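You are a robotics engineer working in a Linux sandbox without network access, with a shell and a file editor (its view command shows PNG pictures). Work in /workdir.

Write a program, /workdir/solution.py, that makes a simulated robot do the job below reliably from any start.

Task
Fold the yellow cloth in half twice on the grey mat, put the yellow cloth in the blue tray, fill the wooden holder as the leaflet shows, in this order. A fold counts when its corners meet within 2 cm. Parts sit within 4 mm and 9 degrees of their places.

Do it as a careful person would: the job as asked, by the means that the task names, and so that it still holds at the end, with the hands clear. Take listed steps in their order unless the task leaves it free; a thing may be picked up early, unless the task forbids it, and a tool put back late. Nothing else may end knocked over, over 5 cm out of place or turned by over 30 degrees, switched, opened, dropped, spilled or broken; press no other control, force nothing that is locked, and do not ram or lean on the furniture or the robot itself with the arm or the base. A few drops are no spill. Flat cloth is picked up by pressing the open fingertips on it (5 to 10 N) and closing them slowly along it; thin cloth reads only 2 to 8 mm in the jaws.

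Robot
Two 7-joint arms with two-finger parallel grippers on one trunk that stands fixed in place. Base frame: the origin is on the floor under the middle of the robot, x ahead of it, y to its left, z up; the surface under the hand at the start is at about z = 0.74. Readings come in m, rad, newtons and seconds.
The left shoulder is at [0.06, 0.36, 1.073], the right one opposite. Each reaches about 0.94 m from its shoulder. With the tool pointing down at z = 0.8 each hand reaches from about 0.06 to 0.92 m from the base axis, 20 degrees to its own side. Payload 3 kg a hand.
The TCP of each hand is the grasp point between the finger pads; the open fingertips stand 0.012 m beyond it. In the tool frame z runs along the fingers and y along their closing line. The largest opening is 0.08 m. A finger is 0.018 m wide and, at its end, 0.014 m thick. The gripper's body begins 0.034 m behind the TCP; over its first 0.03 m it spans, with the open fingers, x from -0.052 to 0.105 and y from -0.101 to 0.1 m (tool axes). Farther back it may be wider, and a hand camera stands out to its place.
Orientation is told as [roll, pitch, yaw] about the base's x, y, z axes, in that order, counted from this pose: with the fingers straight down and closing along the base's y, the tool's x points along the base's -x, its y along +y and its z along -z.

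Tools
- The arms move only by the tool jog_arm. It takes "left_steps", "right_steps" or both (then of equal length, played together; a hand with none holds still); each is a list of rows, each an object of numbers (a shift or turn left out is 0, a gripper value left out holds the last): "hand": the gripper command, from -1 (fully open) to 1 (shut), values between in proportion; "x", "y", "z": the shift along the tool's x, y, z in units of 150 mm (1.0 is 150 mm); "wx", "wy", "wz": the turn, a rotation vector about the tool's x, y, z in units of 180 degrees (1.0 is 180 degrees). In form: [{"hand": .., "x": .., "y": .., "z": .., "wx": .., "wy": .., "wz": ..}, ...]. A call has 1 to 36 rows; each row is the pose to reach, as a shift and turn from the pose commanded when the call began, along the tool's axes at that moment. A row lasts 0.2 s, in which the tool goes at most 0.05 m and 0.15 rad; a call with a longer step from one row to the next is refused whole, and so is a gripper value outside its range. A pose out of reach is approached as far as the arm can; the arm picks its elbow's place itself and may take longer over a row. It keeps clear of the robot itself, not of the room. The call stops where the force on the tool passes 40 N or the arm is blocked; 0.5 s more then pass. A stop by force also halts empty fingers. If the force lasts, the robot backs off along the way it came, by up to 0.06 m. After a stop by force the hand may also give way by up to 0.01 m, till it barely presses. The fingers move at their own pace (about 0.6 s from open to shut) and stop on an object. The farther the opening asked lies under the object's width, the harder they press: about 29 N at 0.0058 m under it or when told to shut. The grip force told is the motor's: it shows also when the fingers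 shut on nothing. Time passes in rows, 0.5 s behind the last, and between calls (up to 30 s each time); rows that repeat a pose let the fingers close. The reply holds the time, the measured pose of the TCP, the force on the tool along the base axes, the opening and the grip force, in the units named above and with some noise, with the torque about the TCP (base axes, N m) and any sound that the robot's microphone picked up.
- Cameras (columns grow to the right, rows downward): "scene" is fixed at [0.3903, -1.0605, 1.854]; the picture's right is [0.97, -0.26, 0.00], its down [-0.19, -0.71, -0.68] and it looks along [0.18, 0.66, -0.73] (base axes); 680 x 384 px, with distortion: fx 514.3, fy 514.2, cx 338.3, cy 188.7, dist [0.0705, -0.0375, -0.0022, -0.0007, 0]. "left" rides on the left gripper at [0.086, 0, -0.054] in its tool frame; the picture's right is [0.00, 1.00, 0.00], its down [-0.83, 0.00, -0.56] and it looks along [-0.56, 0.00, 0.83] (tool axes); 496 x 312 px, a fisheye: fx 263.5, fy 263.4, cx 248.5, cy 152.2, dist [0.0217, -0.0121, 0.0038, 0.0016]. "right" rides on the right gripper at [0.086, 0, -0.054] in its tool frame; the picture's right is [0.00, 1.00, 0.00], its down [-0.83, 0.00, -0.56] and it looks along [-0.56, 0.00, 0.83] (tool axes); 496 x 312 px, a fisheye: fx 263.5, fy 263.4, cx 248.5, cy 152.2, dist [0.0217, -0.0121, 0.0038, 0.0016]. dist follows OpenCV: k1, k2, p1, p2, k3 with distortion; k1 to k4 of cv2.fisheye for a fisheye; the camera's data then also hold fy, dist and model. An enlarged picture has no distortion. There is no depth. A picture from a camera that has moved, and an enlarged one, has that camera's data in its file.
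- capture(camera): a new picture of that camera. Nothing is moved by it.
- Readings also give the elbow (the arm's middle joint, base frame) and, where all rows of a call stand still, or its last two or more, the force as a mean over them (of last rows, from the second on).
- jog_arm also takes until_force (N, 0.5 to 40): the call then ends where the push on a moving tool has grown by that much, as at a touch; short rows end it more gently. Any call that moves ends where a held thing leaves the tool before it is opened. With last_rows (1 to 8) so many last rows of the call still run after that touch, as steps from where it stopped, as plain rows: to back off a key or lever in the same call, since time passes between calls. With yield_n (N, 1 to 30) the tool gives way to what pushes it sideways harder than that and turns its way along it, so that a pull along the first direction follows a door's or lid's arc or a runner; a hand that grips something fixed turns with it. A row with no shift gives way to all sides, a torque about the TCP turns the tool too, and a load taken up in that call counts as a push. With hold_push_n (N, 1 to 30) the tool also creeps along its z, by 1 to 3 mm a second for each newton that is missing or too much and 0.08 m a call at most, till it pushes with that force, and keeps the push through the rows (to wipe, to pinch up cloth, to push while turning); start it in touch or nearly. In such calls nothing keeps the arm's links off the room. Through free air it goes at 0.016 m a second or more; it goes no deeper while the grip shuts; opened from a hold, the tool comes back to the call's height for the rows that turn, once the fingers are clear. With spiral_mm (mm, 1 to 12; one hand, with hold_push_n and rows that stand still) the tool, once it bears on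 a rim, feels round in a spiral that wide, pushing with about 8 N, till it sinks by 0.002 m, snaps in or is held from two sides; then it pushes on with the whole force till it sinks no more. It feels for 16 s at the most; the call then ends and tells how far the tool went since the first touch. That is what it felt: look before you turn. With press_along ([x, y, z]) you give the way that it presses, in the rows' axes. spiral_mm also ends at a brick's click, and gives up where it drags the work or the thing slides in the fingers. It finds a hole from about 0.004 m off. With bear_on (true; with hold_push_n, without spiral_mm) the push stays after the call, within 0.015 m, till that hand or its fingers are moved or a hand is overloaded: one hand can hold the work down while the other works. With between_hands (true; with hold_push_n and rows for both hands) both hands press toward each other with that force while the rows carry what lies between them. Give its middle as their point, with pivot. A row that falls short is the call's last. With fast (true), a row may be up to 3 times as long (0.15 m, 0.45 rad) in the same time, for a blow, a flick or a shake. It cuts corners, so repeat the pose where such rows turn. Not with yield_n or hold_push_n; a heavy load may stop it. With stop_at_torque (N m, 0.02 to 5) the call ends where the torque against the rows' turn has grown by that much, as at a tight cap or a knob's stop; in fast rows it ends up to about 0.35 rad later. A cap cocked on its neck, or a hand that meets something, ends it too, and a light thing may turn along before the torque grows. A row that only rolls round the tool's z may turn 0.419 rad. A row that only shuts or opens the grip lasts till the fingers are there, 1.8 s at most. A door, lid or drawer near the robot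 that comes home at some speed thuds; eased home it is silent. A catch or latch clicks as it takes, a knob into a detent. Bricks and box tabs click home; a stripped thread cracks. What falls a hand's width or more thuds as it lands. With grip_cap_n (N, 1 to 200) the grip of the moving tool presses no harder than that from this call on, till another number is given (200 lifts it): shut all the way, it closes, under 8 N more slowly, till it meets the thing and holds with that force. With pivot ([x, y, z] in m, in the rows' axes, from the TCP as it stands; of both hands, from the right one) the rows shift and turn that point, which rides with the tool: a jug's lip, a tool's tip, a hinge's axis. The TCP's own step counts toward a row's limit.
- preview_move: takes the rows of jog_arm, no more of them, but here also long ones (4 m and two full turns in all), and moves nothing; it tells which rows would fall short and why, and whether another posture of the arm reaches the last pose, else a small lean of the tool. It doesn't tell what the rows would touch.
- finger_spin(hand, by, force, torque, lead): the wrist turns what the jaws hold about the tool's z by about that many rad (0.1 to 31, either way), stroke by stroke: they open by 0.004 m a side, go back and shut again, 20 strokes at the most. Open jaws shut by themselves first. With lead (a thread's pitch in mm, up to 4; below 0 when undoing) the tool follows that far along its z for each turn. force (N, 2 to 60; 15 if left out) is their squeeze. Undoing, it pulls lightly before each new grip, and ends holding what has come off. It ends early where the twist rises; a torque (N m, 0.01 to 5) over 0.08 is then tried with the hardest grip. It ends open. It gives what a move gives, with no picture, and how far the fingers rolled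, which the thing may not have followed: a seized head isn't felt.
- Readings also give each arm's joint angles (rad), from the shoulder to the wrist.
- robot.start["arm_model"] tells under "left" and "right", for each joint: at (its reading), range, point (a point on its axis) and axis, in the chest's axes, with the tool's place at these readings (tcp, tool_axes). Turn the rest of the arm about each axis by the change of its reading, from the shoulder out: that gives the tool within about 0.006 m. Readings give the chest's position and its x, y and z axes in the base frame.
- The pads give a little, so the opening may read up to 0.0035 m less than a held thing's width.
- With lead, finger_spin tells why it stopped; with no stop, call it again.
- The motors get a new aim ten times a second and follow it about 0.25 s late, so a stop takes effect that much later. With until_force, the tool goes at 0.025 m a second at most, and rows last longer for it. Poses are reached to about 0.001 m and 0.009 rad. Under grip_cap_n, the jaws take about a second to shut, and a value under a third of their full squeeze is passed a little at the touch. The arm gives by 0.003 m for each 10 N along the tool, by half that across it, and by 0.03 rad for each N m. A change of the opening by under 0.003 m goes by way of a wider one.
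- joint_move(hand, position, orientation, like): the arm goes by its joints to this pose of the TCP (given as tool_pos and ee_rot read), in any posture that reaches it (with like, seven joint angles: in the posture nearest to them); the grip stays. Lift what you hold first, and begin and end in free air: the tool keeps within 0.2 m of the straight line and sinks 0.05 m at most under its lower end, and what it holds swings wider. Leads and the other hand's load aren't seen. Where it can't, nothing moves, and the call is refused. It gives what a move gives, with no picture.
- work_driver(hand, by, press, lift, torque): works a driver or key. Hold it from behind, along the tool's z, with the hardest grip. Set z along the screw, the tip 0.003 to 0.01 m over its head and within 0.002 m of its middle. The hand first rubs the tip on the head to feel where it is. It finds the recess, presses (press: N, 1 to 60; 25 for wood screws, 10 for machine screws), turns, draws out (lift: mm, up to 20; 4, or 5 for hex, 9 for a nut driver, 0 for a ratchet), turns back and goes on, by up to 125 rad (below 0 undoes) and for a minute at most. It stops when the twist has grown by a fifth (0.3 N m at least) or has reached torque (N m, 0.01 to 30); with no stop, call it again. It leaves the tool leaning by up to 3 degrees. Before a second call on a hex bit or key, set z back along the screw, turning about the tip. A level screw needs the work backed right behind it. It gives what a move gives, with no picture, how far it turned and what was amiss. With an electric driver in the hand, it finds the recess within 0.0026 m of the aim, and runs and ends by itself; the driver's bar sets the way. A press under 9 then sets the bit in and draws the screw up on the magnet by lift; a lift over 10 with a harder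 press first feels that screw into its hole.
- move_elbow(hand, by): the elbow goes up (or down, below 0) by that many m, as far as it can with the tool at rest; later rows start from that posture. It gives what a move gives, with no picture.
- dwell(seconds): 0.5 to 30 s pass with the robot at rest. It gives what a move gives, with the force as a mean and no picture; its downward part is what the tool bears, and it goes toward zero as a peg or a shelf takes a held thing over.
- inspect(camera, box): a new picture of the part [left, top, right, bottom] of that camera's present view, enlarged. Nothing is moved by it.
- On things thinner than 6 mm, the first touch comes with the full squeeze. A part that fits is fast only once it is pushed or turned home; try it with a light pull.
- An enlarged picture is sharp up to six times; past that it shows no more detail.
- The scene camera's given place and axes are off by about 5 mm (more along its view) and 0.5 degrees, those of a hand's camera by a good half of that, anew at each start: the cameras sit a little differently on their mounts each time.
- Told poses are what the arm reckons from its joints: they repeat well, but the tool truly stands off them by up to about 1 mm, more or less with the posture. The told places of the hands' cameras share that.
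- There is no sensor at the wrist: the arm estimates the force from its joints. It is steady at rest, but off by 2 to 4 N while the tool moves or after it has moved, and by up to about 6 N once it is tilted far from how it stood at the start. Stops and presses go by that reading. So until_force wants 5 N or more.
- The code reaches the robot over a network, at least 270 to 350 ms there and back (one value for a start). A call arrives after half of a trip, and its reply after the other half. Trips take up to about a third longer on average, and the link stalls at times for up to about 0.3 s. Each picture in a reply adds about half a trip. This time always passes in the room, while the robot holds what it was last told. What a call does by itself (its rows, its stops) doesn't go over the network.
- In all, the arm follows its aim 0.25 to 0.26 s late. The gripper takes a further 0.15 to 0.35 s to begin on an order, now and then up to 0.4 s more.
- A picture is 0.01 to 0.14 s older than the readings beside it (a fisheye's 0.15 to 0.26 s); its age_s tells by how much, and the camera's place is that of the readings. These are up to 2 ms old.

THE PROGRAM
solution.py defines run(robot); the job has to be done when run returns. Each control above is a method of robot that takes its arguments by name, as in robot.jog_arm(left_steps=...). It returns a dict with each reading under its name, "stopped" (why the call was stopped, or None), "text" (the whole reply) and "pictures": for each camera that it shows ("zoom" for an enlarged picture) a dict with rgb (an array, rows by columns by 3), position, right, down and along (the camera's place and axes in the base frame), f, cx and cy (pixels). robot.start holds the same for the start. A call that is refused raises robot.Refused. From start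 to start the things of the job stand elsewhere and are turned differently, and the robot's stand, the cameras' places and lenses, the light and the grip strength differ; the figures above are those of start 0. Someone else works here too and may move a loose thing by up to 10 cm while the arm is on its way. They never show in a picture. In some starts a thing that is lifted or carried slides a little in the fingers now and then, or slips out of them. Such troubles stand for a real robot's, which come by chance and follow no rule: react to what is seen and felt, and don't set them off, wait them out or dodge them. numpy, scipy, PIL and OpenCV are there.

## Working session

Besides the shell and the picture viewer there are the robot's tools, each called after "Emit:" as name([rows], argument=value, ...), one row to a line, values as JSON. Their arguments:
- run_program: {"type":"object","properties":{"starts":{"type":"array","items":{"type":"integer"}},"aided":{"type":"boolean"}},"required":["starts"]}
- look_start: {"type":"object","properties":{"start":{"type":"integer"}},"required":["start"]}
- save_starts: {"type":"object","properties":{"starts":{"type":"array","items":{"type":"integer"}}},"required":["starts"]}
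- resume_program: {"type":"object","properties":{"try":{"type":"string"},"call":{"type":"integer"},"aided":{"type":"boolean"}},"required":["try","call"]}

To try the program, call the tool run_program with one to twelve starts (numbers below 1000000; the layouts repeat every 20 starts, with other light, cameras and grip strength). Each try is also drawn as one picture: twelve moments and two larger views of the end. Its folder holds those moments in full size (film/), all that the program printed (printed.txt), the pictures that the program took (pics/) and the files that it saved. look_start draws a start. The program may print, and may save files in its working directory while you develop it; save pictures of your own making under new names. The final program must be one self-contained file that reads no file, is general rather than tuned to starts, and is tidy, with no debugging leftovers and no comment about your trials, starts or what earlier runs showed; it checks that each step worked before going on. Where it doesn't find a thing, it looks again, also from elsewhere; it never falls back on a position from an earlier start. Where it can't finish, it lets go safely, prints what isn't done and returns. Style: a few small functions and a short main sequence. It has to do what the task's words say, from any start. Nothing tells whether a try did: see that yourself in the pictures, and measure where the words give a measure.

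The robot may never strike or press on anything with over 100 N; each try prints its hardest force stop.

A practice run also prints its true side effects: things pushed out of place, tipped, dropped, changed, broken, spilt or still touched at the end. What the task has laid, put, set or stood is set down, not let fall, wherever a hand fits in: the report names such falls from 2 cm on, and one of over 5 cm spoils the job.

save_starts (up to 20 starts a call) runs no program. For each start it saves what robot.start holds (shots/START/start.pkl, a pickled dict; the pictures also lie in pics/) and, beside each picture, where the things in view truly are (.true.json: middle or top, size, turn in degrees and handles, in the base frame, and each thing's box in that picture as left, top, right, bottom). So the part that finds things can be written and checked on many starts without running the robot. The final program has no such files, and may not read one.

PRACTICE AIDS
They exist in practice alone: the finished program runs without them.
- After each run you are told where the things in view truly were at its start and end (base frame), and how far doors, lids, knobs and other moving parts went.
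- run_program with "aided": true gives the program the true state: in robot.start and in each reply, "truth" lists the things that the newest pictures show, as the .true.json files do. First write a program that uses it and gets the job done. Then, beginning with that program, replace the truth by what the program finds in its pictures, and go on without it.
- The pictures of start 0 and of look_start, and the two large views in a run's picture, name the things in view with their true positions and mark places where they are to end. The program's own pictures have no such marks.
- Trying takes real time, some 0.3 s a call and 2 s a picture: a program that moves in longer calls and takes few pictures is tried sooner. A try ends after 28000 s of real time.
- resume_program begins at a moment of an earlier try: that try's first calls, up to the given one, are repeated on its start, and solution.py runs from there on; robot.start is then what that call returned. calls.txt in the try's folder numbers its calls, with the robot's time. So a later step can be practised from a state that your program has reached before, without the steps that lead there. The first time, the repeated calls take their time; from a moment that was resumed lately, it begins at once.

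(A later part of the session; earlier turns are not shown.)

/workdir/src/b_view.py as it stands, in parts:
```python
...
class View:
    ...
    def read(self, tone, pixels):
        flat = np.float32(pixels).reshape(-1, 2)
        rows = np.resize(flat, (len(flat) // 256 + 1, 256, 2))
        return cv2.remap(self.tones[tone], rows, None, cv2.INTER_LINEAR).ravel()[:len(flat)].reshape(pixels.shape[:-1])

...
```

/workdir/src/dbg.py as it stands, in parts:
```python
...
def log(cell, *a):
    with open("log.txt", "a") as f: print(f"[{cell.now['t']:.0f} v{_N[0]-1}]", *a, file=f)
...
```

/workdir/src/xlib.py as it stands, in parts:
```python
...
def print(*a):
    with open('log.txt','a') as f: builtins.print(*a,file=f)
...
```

```bash
cd /workdir && cat > q.py <<'EOF'
import glob,re,numpy as np
rows=[]
for d in sorted(glob.glob('runs/0[56][0-9]_*')):
    try: J=[x for x in open(d+'/joints.txt').read().split('\n') if x]; L=open(d+'/log.txt').read().split('\n')
    except: continue
    fr=[float(x.split()[3]) for x in L if ' edges ' in x]
    if not fr or fr[0]>.5: continue
    def at(t):
        j=max((x for x in J if float(x.split()[1])<t+.6),key=lambda x:float(x.split()[1]))
        return [eval(x) for x in re.findall(r' [lr] \[.*?\] (\[.*?\])',j)]
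    for l in L:
        if 'STEP' in l: st=l
        if 'SCOOP' in l:
            a=at(int(st[1:].split()[0])); b=at(int(l[1:].split()[0]))
            rows.append((round(fr[0],2),st.split()[-1][-5:],d[5:8]+'/'+d[-4:],' | '.join('%5.2f %5.2f %5.2f > %5.2f %5.2f j5 %5.2f j6 %5.2f'%(a[h][0],a[h][1],a[h][2],b[h][0],b[h][2],b[h][4],b[h][5]) for h in ((0,) if 'stow' in st else (0,1)))))
for r in sorted(rows):
    if r[0]<.45 or r[1]=='_once': print(*r)
EOF
python3 q.py; grep -h -A1 UNWIND runs/0[56]*/log.txt | grep -v "^--" | paste - - | cut -c1-170 | head -12
```

```text
0.38 _once 051/2430 -0.65  0.20  1.24 > -0.43  0.62 j5 -2.11 j6  0.29 | -0.07 -0.06  0.33 >  1.58 -0.83 j5 -1.42 j6 -0.10
0.38 _once 052/2430 -0.45  0.10  0.99 > -0.07  0.30 j5 -2.22 j6  0.19 | -0.04 -0.05  0.33 >  1.67 -0.91 j5 -1.28 j6 -0.16
0.38 _once 060/2510  0.26  0.22  0.24 >  1.31 -0.89 j5 -0.56 j6 -0.48 | -0.47 -0.07  0.75 >  0.64  0.10 j5 -1.67 j6  0.32
0.38 _once 060/2510 -0.66  0.25  1.26 > -0.42  0.62 j5 -2.12 j6  0.30 |  0.05 -0.06  0.22 >  1.67 -0.89 j5 -0.95 j6 -0.15
0.38 again 051/2430 -0.88 -0.18  1.38 > -0.00  0.42 j5 -1.94 j6  0.28 |  0.51 -0.04 -0.20 >  1.65 -0.70 j5 -0.35 j6 -0.03
0.38 again 052/2430  0.00  0.01  0.53 >  0.80 -0.35 j5 -2.15 j6  0.03 |  0.58 -0.04 -0.27 >  1.67 -0.70 j5 -0.31 j6 -0.01
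0.38 again 060/2510  1.24 -0.03 -0.69 >  1.16 -0.41 j5  0.20 j6 -0.33 | -0.01 -0.05  0.31 >  1.15 -0.30 j5 -1.24 j6  0.21
0.38 again 060/2510 -0.49  0.02  1.03 >  0.22  0.20 j5 -1.98 j6  0.21 |  0.64 -0.05 -0.35 >  1.69 -0.70 j5 -0.23 j6 -0.01
0.38 stow 051/2430 -1.42  0.00  1.92 > -1.71  2.59 j5  0.20 j6 -0.30
0.38 stow 052/2430 -1.40 -0.14  1.88 >  0.56  0.06 j5 -1.85 j6  0.27
0.38 stow 060/2510  0.28  0.02  0.26 >  0.66 -0.03 j5 -1.87 j6  0.24
0.43 _once 051/2400 -0.23  0.27  0.75 >  0.02  0.20 j5 -2.21 j6  0.17 | -0.07 -0.04  0.37 >  1.37 -0.72 j5 -1.26 j6 -0.09
0.43 _once 051/2414  0.14  0.26  0.44 >  0.52 -0.18 j5 -2.28 j6  0.09 | -0.19 -0.08  0.40 >  1.28 -0.68 j5 -1.87 j6 -0.07
0.43 _once 051/2416  0.16  0.33  0.47 >  0.56 -0.15 j5 -2.16 j6  0.13 |  0.11 -0.09  0.04 >  1.47 -0.76 j5 -0.27 j6 -0.29
0.43 _once 052/2400 -0.28  0.29  0.78 >  0.03  0.19 j5 -2.17 j6  0.17 | -0.04 -0.04  0.36 >  1.36 -0.72 j5 -1.37 j6 -0.08
0.43 _once 052/2417 -0.20  0.29  0.82 >  0.09  0.26 j5 -2.08 j6  0.25 |  0.12 -0.08  0.10 >  1.49 -0.75 j5 -0.25 j6 -0.26
0.43 _once 059/2494 -0.14  0.31  0.75 >  0.15  0.17 j5 -2.13 j6  0.21 |  0.14 -0.08  0.07 >  1.50 -0.78 j5 -0.41 j6 -0.23
0.43 _once 059/2496  0.14  0.35  0.50 >  0.44 -0.04 j5 -2.13 j6  0.17 | -0.15 -0.10  0.28 >  1.56 -0.95 j5 -0.77 j6 -0.34
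0.43 _once 059/2497  0.13  0.27  0.48 >  0.59 -0.20 j5 -2.22 j6  0.11 | -0.18 -0.09  0.35 >  1.59 -0.99 j5 -0.99 j6 -0.34
0.43 _once 059/2500 -0.59  0.32  1.12 > -0.46  0.63 j5 -2.09 j6  0.33 | -0.08 -0.04  0.39 >  1.37 -0.73 j5 -1.41 j6 -0.09
0.43 _once 060/2496  0.12  0.33  0.53 >  0.47 -0.07 j5 -2.10 j6  0.17 | -0.14 -0.10  0.28 >  1.56 -0.94 j5 -0.77 j6 -0.35
0.43 _once 060/2506  0.12  0.38  0.52 >  0.51 -0.07 j5 -2.10 j6  0.18 | -0.11 -0.09  0.26 >  1.55 -0.95 j5 -0.77 j6 -0.35
0.43 _once 060/2520 -0.06  0.18  0.56 >  0.32 -0.05 j5 -2.29 j6  0.11 | -0.07 -0.05  0.37 >  1.58 -0.96 j5 -1.72 j6 -0.29
0.43 _once 060/2520 -0.21  0.33  0.75 > -0.01  0.25 j5 -2.17 j6  0.20 | -0.07 -0.05  0.35 >  1.44 -0.79 j5 -1.39 j6 -0.12
0.43 again 051/2400 -0.38  0.19  0.92 >  0.08  0.34 j5 -2.01 j6  0.31 |  0.24 -0.04  0.05 >  1.42 -0.61 j5 -0.68 j6  0.01
0.43 again 051/2414 -0.26  0.22  0.85 >  0.23  0.26 j5 -1.95 j6  0.31 |  0.19 -0.07  0.05 >  1.46 -0.69 j5 -0.67 j6 -0.06
0.43 again 051/2416  0.09  0.23  0.51 >  0.77 -0.21 j5 -1.85 j6  0.15 |  0.73 -0.10 -0.53 >  1.51 -0.61 j5  0.18 j6 -0.15
0.43 again 052/2400 -0.16  0.16  0.68 >  0.44 -0.02 j5 -2.09 j6  0.18 |  0.27 -0.05  0.02 >  1.41 -0.60 j5 -0.71 j6  0.02
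0.43 again 052/2417 -0.10  0.26  0.73 >  0.36  0.16 j5 -1.91 j6  0.29 |  0.84 -0.10 -0.63 >  1.55 -0.62 j5  0.21 j6 -0.11
0.43 again 059/2494 -0.18  0.24  0.79 >  0.33  0.16 j5 -1.94 j6  0.28 |  0.57 -0.08 -0.34 >  1.52 -0.67 j5 -0.15 j6 -0.09
0.43 again 059/2496  0.24  0.23  0.37 >  1.07 -0.51 j5 -1.98 j6  0.02 |  0.40 -0.09 -0.22 >  1.51 -0.70 j5 -0.24 j6 -0.14
0.43 again 059/2497  0.44  0.20  0.15 >  1.49 -0.81 j5 -0.43 j6 -0.29 |  0.30 -0.08 -0.10 >  1.50 -0.72 j5 -0.51 j6 -0.11
0.43 again 059/2500  0.31  0.14  0.20 >  1.39 -0.83 j5 -0.46 j6 -0.40 |  0.27 -0.04  0.03 >  1.40 -0.60 j5 -0.72 j6  0.02
0.43 again 060/2496  0.30  0.22  0.31 >  1.51 -0.82 j5 -0.47 j6 -0.28 |  0.41 -0.09 -0.23 >  1.50 -0.68 j5 -0.22 j6 -0.15
0.43 again 060/2506  0.28  0.24  0.36 >  1.21 -0.63 j5 -1.94 j6 -0.04 |  0.37 -0.09 -0.22 >  1.50 -0.70 j5 -0.24 j6 -0.15
0.43 again 060/2520 -0.39  0.15  0.94 >  0.10  0.32 j5 -2.02 j6  0.30 |  0.27 -0.05  0.01 >  1.42 -0.62 j5 -0.69 j6  0.01
0.43 stow 051/2400 -1.57 -0.34  1.96 >  1.61 -1.03 j5 -1.02 j6 -0.40
0.43 stow 051/2414 -1.56 -0.41  1.97 >  1.21 -0.61 j5 -1.71 j6 -0.02
0.43 stow 051/2416 -0.50  0.56  1.24 > -0.08  0.74 j5 -1.79 j6  0.61
0.43 stow 052/2400 -1.58 -0.39  1.96 >  0.68 -0.12 j5 -1.84 j6  0.18
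0.43 stow 052/2417 -0.72  0.91  1.57 > -0.35  0.93 j5 -1.89 j6  0.72
0.43 stow 059/2494 -0.46  0.48  1.16 >  0.08  0.56 j5 -1.75 j6  0.50
0.43 stow 059/2496 -0.39  0.45  1.10 >  0.08  0.59 j5 -1.73 j6  0.53
0.43 stow 059/2497  1.25  0.26 -0.73 >  1.51 -0.69 j5 -0.16 j6 -0.18
0.43 stow 059/2500  0.42  0.17  0.09 >  1.04 -0.47 j5 -1.81 j6  0.04
0.43 stow 060/2496 -0.35  0.44  1.06 >  0.12  0.56 j5 -1.70 j6  0.52
0.43 stow 060/2506 -0.36  0.45  1.07 >  0.13  0.56 j5 -1.69 j6  0.52
0.43 stow 060/2520 -1.54 -0.39  1.95 >  0.65 -0.06 j5 -1.79 j6  0.23
0.48 _once 051/2405  0.26  0.58  0.45 >  0.57 -0.13 j5 -1.85 j6  0.14 | -0.16 -0.08  0.21 >  1.24 -0.75 j5 -0.48 j6 -0.35
0.48 _once 051/2411  0.02  0.34  0.50 >  0.25  0.00 j5 -2.29 j6  0.14 | -0.14 -0.03  0.41 >  1.22 -0.65 j5 -1.13 j6 -0.09
0.48 _once 051/2415  0.19  0.44  0.43 >  0.59 -0.22 j5 -2.08 j6  0.09 | -0.22 -0.07  0.36 >  1.35 -0.88 j5 -0.96 j6 -0.31
0.48 _once 051/2421  0.01  0.34  0.49 >  0.25 -0.01 j5 -2.31 j6  0.13 | -0.12 -0.02  0.40 >  1.15 -0.59 j5 -1.20 j6 -0.05
0.48 _once 052/2412  0.20  0.48  0.44 >  0.63 -0.22 j5 -2.03 j6  0.09 | -0.20 -0.08  0.32 >  1.31 -0.82 j5 -0.71 j6 -0.31
0.48 _once 052/2421 -0.30  0.46  0.94 > -0.43  0.61 j5 -2.12 j6  0.35 |  0.06 -0.04  0.17 >  1.30 -0.66 j5 -0.59 j6 -0.14
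0.48 _once 059/2492  0.19  0.49  0.46 >  0.56 -0.16 j5 -1.98 j6  0.11 | -0.19 -0.07  0.30 >  1.28 -0.78 j5 -0.61 j6 -0.30
0.48 _once 059/2495  0.27  0.44  0.36 >  0.66 -0.28 j5 -2.13 j6  0.06 | -0.29 -0.07  0.41 >  1.37 -0.90 j5 -1.10 j6 -0.31
0.48 _once 059/2499 -0.14  0.37  0.60 > -0.04  0.18 j5 -2.37 j6  0.17 | -0.14 -0.02  0.45 >  0.95 -0.33 j5 -1.26 j6  0.10
0.48 _once 059/2501  0.03  0.37  0.53 >  0.17  0.05 j5 -2.30 j6  0.14 |  0.24 -0.04  0.00 >  1.32 -0.63 j5 -0.31 j6 -0.13
0.48 _once 060/2505  0.27  0.57  0.43 >  0.65 -0.20 j5 -1.91 j6  0.11 | -0.18 -0.08  0.23 >  1.26 -0.78 j5 -0.52 j6 -0.35
0.48 _once 060/2511  0.07  0.36  0.48 >  0.28 -0.03 j5 -2.29 j6  0.13 | -0.24 -0.04  0.47 >  1.11 -0.56 j5 -1.38 j6 -0.04
0.48 _once 060/2512  0.32  0.54  0.37 >  0.81 -0.38 j5 -2.02 j6  0.03 | -0.32 -0.09  0.36 >  1.36 -0.91 j5 -0.93 j6 -0.36
[343 v51] UNWIND left [-1.571, -0.342, 1.962, 1.967, 0.428, 1.328, 0.208]	[347 v51] UNWOUND [0.257, 0.147, 0.239, 1.986, 0.101, 1.25, 0.45]
[678 v94] UNWIND left [-2.34, 0.942, 2.154, 2.569, -0.771, 1.312, 0.316]	[683 v94] UNWOUND [-0.36, -0.501, 0.037, 2.632, 0.024, 1.005, -0.342]
[466 v56] UNWIND left [-1.859, -0.737, 1.984, 1.574, 0.693, 1.562, 0.031]	[470 v56] UNWOUND [0.367, 0.4, 0.063, 1.62, 0.08, 1.367, 0.41]
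[325 v48] UNWIND left [-1.695, -0.618, 1.929, 1.756, 0.632, 1.473, 0.059]	[329 v48] UNWOUND [0.244, 0.29, 0.232, 1.787, 0.049, 1.306, 0.456]
[376 v52] UNWIND left [-1.559, -0.405, 1.965, 1.922, 0.482, 1.349, 0.213]	[380 v52] UNWOUND [0.239, 0.183, 0.298, 1.944, 0.087, 1.246, 0.501]
[322 v27] UNWIND right [2.386, 0.154, -2.248, 2.32, 0.157, 0.92, -1.532]	[326 v27] UNWOUND [0.091, -0.093, 0.061, 2.318, 0.017, 0.915, -1.433]
[607 v74] UNWIND left [-2.428, 0.853, 2.213, 2.58, -0.693, 1.246, 0.253]	[612 v74] UNWOUND [-0.367, -0.503, 0.044, 2.63, 0.023, 1.007, -0.335]
[332 v48] UNWIND left [-1.421, 0.002, 1.92, 2.169, 0.129, 1.208, 0.436]	[336 v48] UNWOUND [-1.419, 0.003, 1.92, 2.169, 0.127, 1.208, 0.436]
[396 v55] UNWIND left [-2.129, -0.578, 1.918, 1.808, 0.482, 1.431, -0.367]	[401 v55] UNWOUND [-0.021, 0.248, 0.0, 1.838, -0.007, 1.321, -0.014]
[642 v83] UNWIND right [2.093, 0.635, -2.459, 2.604, 0.438, 1.098, -0.684]	[648 v83] UNWOUND [-0.356, -0.494, 0.033, 2.62, 0.019, 1.018, -0.34]
[351 v51] UNWIND left [-1.578, -0.393, 1.955, 1.936, 0.469, 1.349, 0.182]	[355 v51] UNWOUND [0.243, 0.171, 0.258, 1.96, 0.093, 1.251, 0.464]
[339 v41] UNWIND left [-1.644, -0.833, 1.754, 1.705, 0.829, 1.604, -0.049]	[343 v41] UNWOUND [0.185, 0.314, 0.3, 1.765, 0.023, 1.307, 0.469]
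```

```bash
cd /workdir && wc -l src/*.py && cat src/c_cell.py
```

```text
   176 src/a_base.py
   141 src/b_view.py
   250 src/c_cell.py
   373 src/d_parts.py
    38 src/dbg.py
    32 src/e1.py
    18 src/e2.py
    58 src/e3.py
    11 src/e4.py
    68 src/e5.py
    22 src/e6.py
    13 src/e7.py
    27 src/e8.py
   561 src/e_cloth.py
    51 src/f_main.py
   119 src/xlib.py
  1958 total
# ---------------------------------------------------------------- the robot and its surroundings

class Cell:
    """The robot, its last readings and what is known of the things before it."""

    def __init__(self, robot):
        self.robot, self.now = robot, robot.dwell(seconds=0.5)
        self.opening = {hand: self.now[hand + "_width"] for hand in HANDS}
        self.mounts = {hand: self.measure_mount(hand) for hand in HANDS}
        self.parts = make_parts()
        self.holder = make_box("wooden holder", "wood", 0.11, 0.19, 360)
        self.tray = make_box("blue tray", "blue", 0.213, 0.213, 90)
        self.leaflet = make_leaflet()
        self.things = self.parts + [self.holder, self.tray, self.leaflet]
        self.front = self.right_end = self.lane = None
        self.cloth, self.folds, self.history = np.zeros((0, 2)), 0, []

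    def pose(self, hand):
        axes = Rotation.from_euler("xyz", self.now[hand + "_ee_rot"]).as_matrix() @ FINGERS_DOWN
        return hand_pose(hand, np.array(self.now[hand + "_tool_pos"]), axes, self.opening[hand])

    def width(self, hand):
        return self.now[hand + "_width"]

    def measure_mount(self, hand):
        """A hand camera's told place and axes on the tool, its offset, and its colour cast on the gripper's white body."""
        picture, pose = self.robot.capture(camera=hand)["pictures"][hand], self.pose(hand)
        tool = tool_axes(pose)
        told = (picture["position"] - pose[:3]) @ tool, np.array([picture[k] for k in ("right", "down", "along")]) @ tool
        white = np.median(picture["rgb"][-8:], (0, 1))
        return [*told, np.zeros(3), white / white.mean()]

    def look(self, hand):
        view = View(self.robot.capture(camera=hand)["pictures"][hand], self.width(hand), self.mounts[hand])
        keep(self, hand, view)  #dbg
        return view

    def move(self, paths, step=0.04, **options):
        """Takes one hand or both through their poses. Tells whether they got to the last one."""
        tracks = rows_along({hand: [self.pose(hand), *path] for hand, path in paths.items()}, step)
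        while len(next(iter(tracks.values()))):
            count = min(int(np.argmax(np.append(abs(track[:36, 3] - track[0, 3]) > 150, True))) for track in tracks.values())
            goal = {hand: track[count - 1] for hand, track in tracks.items()}
            before = self.now  #dbg
            self.now = self.robot.jog_arm(**{hand + "_steps": self.rows(hand, track[:count])
                                             for hand, track in tracks.items()}, **options)
            tracks = {hand: track[count:] for hand, track in tracks.items()}
            joints_log(self, before, options)  #dbg
            if self.now["stopped"]:
                if "as was asked" not in self.now["stopped"]: log(self, "STOP", self.now["stopped"][:90], options, [(before[h + "_joint angles"], self.now[h + "_joint angles"], before[h + "_tool_pos"], self.now[h + "_tool_pos"], before[h + "_ft_force"], self.now[h + "_ft_force"]) for h in goal])  #dbg
                return False
            if not options and not self.is_at(goal, 0.004):
                log(self, "LAG", [np.round(p - self.pose(h), 3)[:6].tolist() for h, p in goal.items()], [l for l in self.now["text"].split("\n") if "row" in l or "short" in l], goal, [self.now[h + "_joint angles"] for h in goal])  #dbg
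                self.now = self.robot.dwell(seconds=0.5)
                if not self.is_at(goal, 0.012):
                    log(self, "SHORT", [np.round(p - self.pose(h), 3)[:6].tolist() for h, p in goal.items()])  #dbg
                    return False
        return True

    def is_at(self, goal, slack):
        return all(norm((self.pose(hand) - pose)[:6] * vec(1, 1, 1, [0.002] * 3)) < slack for hand, pose in goal.items())

    def rows(self, hand, track):
        start, rows = self.pose(hand), []
        axes = tool_axes(start)
        for pose in track:
            turn = Rotation.from_matrix(axes.T @ tool_axes(pose)).as_rotvec() / np.pi
            values = vec((pose - start)[:3] @ axes / 0.15, turn, np.clip(1 - pose[6] / 0.04, -1, 1))
            rows.append(dict(zip(("x", "y", "z", "wx", "wy", "wz", "hand"), values.tolist())))
        self.opening[hand] = track[-1, 6]
        return rows

    def unwind(self, *hands):
        """Untwists an arm up in free air, if it has wound itself up."""
        for hand in hands:
            joints, pose = self.now[hand + "_joint angles"], self.pose(hand)
            if abs(joints[2]) > 1.7 or abs(joints[4]) > 1.8:
                log(self, "UNWIND", hand, joints)  #dbg
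                pose = pose if pose[2] > 0.99 else stretched(hand, vec(pose[:2], 1.05, pose[3], 0, 0, 0))
                turn = Rotation.from_matrix(tool_axes(pose) @ FINGERS_DOWN).as_euler("xyz")
                self.now = self.robot.joint_move(hand=hand, position=pose[:3].tolist(), orientation=turn.tolist(),
                                                 like=[0, 0, 0, joints[3], 0, abs(joints[5]), joints[4] + joints[6]])
                log(self, "UNWOUND", self.now[hand + "_joint angles"])  #dbg

    def must_move(self, paths, step=0.04):
        if not self.move(paths, step):
            raise Trouble("a hand did not get to where it was sent")

    def obstacles(self, *but):
        return np.vstack([placed(thing.bulk, thing.place) for thing in self.things
                          if thing.place is not None and thing not in but] + [np.zeros((1, 3))])

    def route(self, hand, goal, height, load=None):
        """Up, across and down to a pose, at the first height from the given one on at which the way is free."""
        start, points = self.pose(hand), self.obstacles(load and load[0])
        if load:
            points = np.vstack([points, np.c_[self.cloth, np.full(len(self.cloth), MAT + 0.05)]])
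        for z in np.append(np.arange(max(height, goal[2]), 1.08, 0.02), max(1.08, goal[2])):
            ends = [stretched(hand, moved(start, z=max(z, start[2]))), moved(goal, z=z)]
            if all(clearance(pose, points, load and load[1]) > 0.01 for pose in np.linspace(*ends, 16)[1:]):
                break
        return ends + [goal]

    def go(self, hand, goal, height=MAT + 0.14, load=None):
        self.must_move({hand: self.route(hand, goal, height, load)})


def rows_along(paths, step):
    """Cuts paths of equal length into rows that the arms can do, all hands in time with each other."""
    tracks = {hand: [] for hand in paths}
    for leg in range(1, len(next(iter(paths.values())))):
        changes = [path[leg] - path[leg - 1] for path in paths.values()]
        count = max(max(norm(c[:3]) / step, norm(c[3:6]) / 7, abs(c[6]) / max(2 * step, 0.005)) for c in changes)
        for hand, path in paths.items():
            tracks[hand].extend(np.linspace(path[leg - 1], path[leg], int(np.ceil(count - 0.01).clip(1)) + 1)[1:])
    return {hand: np.array(track) for hand, track in tracks.items()}


def clearance(pose, points, load=None):
    """The least distance from the gripper, and from what it carries (points in tool axes), to the given points."""
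    half = pose[6] / 2
    boxes = [((-0.010, half, -0.010), (0.010, half + 0.015, TIPS)), ((-0.012, half, -0.034), (0.012, half + 0.027, -0.010)),
             ((-0.034, 0, -0.2), (0.034, 0.101, -0.034)), ((-0.052, 0, -0.2), (0.105, 0.05, -0.034))]
    if load is not None:
        boxes.append((load.min(0), load.max(0)))
    local = (points[norm(points[:, :2] - pose[:2]) < 0.25] - pose[:3]) @ tool_axes(pose)
    local[:, 1] = abs(local[:, 1])
    return min(norm(local - local.clip(low, high)).min(initial=0.1) for low, high in boxes)


def lowest_point(pose):
    """The height of the lowest corner of the gripper's body."""
    return pose[2] + (grid([-0.052, 0.105], [-0.1, 0.1], [-0.034]) @ tool_axes(pose)[2]).min()


def stretched(hand, pose, least=0.0):
    """The pose, with as much lean away from the shoulder, or toward it, as the arm needs to get there."""
    outward = unit(pose[:2] - shoulder(hand)[:2]) * np.sign(arm_length(hand, pose) - 0.5)
    trials = [pose + vec(0, 0, 0, 0, outward * lean, 0) for lean in range(0, 23, 2)]
    least = 0.33 if pose[2] > 0.9 else least
    return next((trial for trial in trials if least < arm_length(hand, trial) < 0.706), trials[-1])


def travel(cell, goals, height):
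    """Takes hands to poses in free air and untwists the arms, also on the way if need be. Tells whether they got there."""
    for _ in range(2):
        arrived = cell.move({hand: cell.route(hand, stretched(hand, goal), height) for hand, goal in goals.items()})
        cell.unwind(*goals)
        if arrived:
            break
    return arrived


def park(cell, *hands):
    if not travel(cell, {hand: vec(0.42, 0.48 * SIDE[hand], 1.05, 0, 0, 0, 0.08) for hand in hands}, 1.05):
        raise Trouble("a hand did not get out of the way")


def high_views(cell, x, left_y, right_y):
    """A picture of the mat by each hand, from high up."""
    travel(cell, {hand: vec(x, y, 1.1, 0, -15, 0, 0.08) for hand, y in zip(HANDS, (left_y, right_y))}, 1.1)
    return [cell.look(hand) for hand in HANDS]


def survey_views(cell, shift=0.0):
    x = min(cell.front + 0.18, 0.67) + shift / 2
    return high_views(cell, x, 0.4 + shift, -0.1 + shift) + high_views(cell, x, 0.12 + shift, -0.42 + shift)


def mat_edge(views, axis, span, other):
    """Where along x (axis 0) or y (axis 1) the picture steps from dark up to the grey of the mat."""
    marks = np.arange(*span, 0.002)
    points = grid(marks, np.linspace(*other, 60), [MAT])[:, [axis, 1 - axis, 2]].reshape(len(marks), 60, 3)
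    total = weight = 0
    for view in views:
        light, clear = view.at("light", points), view.at("clear", points)
        shown = clear[4:] * clear[:-4]
        total += (shown * np.tanh(3 * (light[4:] - light[:-4])) * view.at("grey", points[4:])).sum(1)
        weight += shown.sum(1)
    steps = total / (weight + 10)
    return marks[np.flatnonzero(steps > 0.7 * steps.max()).max() + 1]


def find(cell, thing, views, middle=None, span=(0.13, 0.13), least=0.28):
    """Looks for a thing around its last place, standing or lying, and notes where it is."""
    middle = thing.place[:2] if middle is None else middle
    place, mark = search(views, thing, middle, span)
    if thing in cell.parts and mark < (0.65 if thing.period else 0.4):
        for spin in (0, 90) if thing.period else [0]:
            lying, lying_mark = search(views, thing, middle, span, 90, spin)
            if lying_mark - 0.08 > mark:
                place, mark = lying, lying_mark - 0.08
    seen(cell, thing, place, mark)  #dbg
    if mark >= least:
        thing.place = place
    return mark >= least


def survey(cell):
    """Measures the cameras' offsets, the mat's edges and where everything stands."""
    views = high_views(cell, 0.52, 0.3, -0.1)
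    for hand, view in zip(HANDS, views):
        cell.mounts[hand][2] = mount_offset(view)
        view.eye += view.tool @ cell.mounts[hand][2]
    cell.front = mat_edge(views, 0, (0.3, 0.72), (-0.3, 0.55))
    views = survey_views(cell)
    cell.right_end = mat_edge(views, 1, (-0.8, -0.3), (cell.front + 0.02, cell.front + 0.25))
    log(cell, "edges", cell.front, cell.right_end, [cell.mounts[hand][2] for hand in HANDS])  #dbg
    find_all(cell, cell.things, views)
    cell.cloth = cloth_outline(cell, views)
    return True


def find_all(cell, things, views=None):
    """Searches the whole mat for these things, and again from elsewhere for those that don't show."""
    regions = {cell.tray: ((0.27, 0.35), (0.3, 0.35)), cell.leaflet: ((0.5, -0.25), (0.16, 0.3))}
    for shift in (0.0, 0.07, -0.07):
        views = views if views and not shift else survey_views(cell, shift)
        missing = []
        for thing in things:
            middle, span = regions.get(thing, ((0.22, -0.2), (0.22, 0.45)))
            if not find(cell, thing, views, vec(middle) + (cell.front, 0), span):
                missing.append(thing)
        if not missing:
            return
        things = missing
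    raise Trouble(f"the {things[0].name} is nowhere to be seen")


def notice_changes(cell, view, *but):
    """Follows loose things that should show in a picture at their places and don't."""
    for thing in cell.parts + [cell.holder, cell.tray]:
        if thing not in but and not thing.seated and view.at("clear", placed(thing.bulk, thing.place)).mean() > 0.7:
            if likeness([view], thing, thing.place[None], 0.006)[0] < 0.25:
                find(cell, thing, [view], least=0.45)


def look_at(cell, hand, spot, yaw, z=MAT + 0.145):
    """A picture of a spot from close above, from about the side that the yaw gives."""
    points = cell.obstacles()
    trials = [(abs(turn) + 400 * back + 600 * up, wrap(yaw + turn, easy_yaw(hand, spot)), back, up)
              for turn in range(-180, 180, 20) for back in (0, 0.04, 0.08, 0.14) for up in (0, 0.05, 0.15)]
    for _, yaw, back, up in sorted(trials):
        pose = stretched(hand, vec(spot - 0.01 * way(yaw) - back * unit(spot - shoulder(hand)[:2]), z + up, yaw, 0, 0, 0.08))
        if within_reach(hand, pose) and clearance(pose, points) > 0.02:
            cell.go(hand, pose)
            return cell.look(hand)
    raise Trouble("there is no place to look from")
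```

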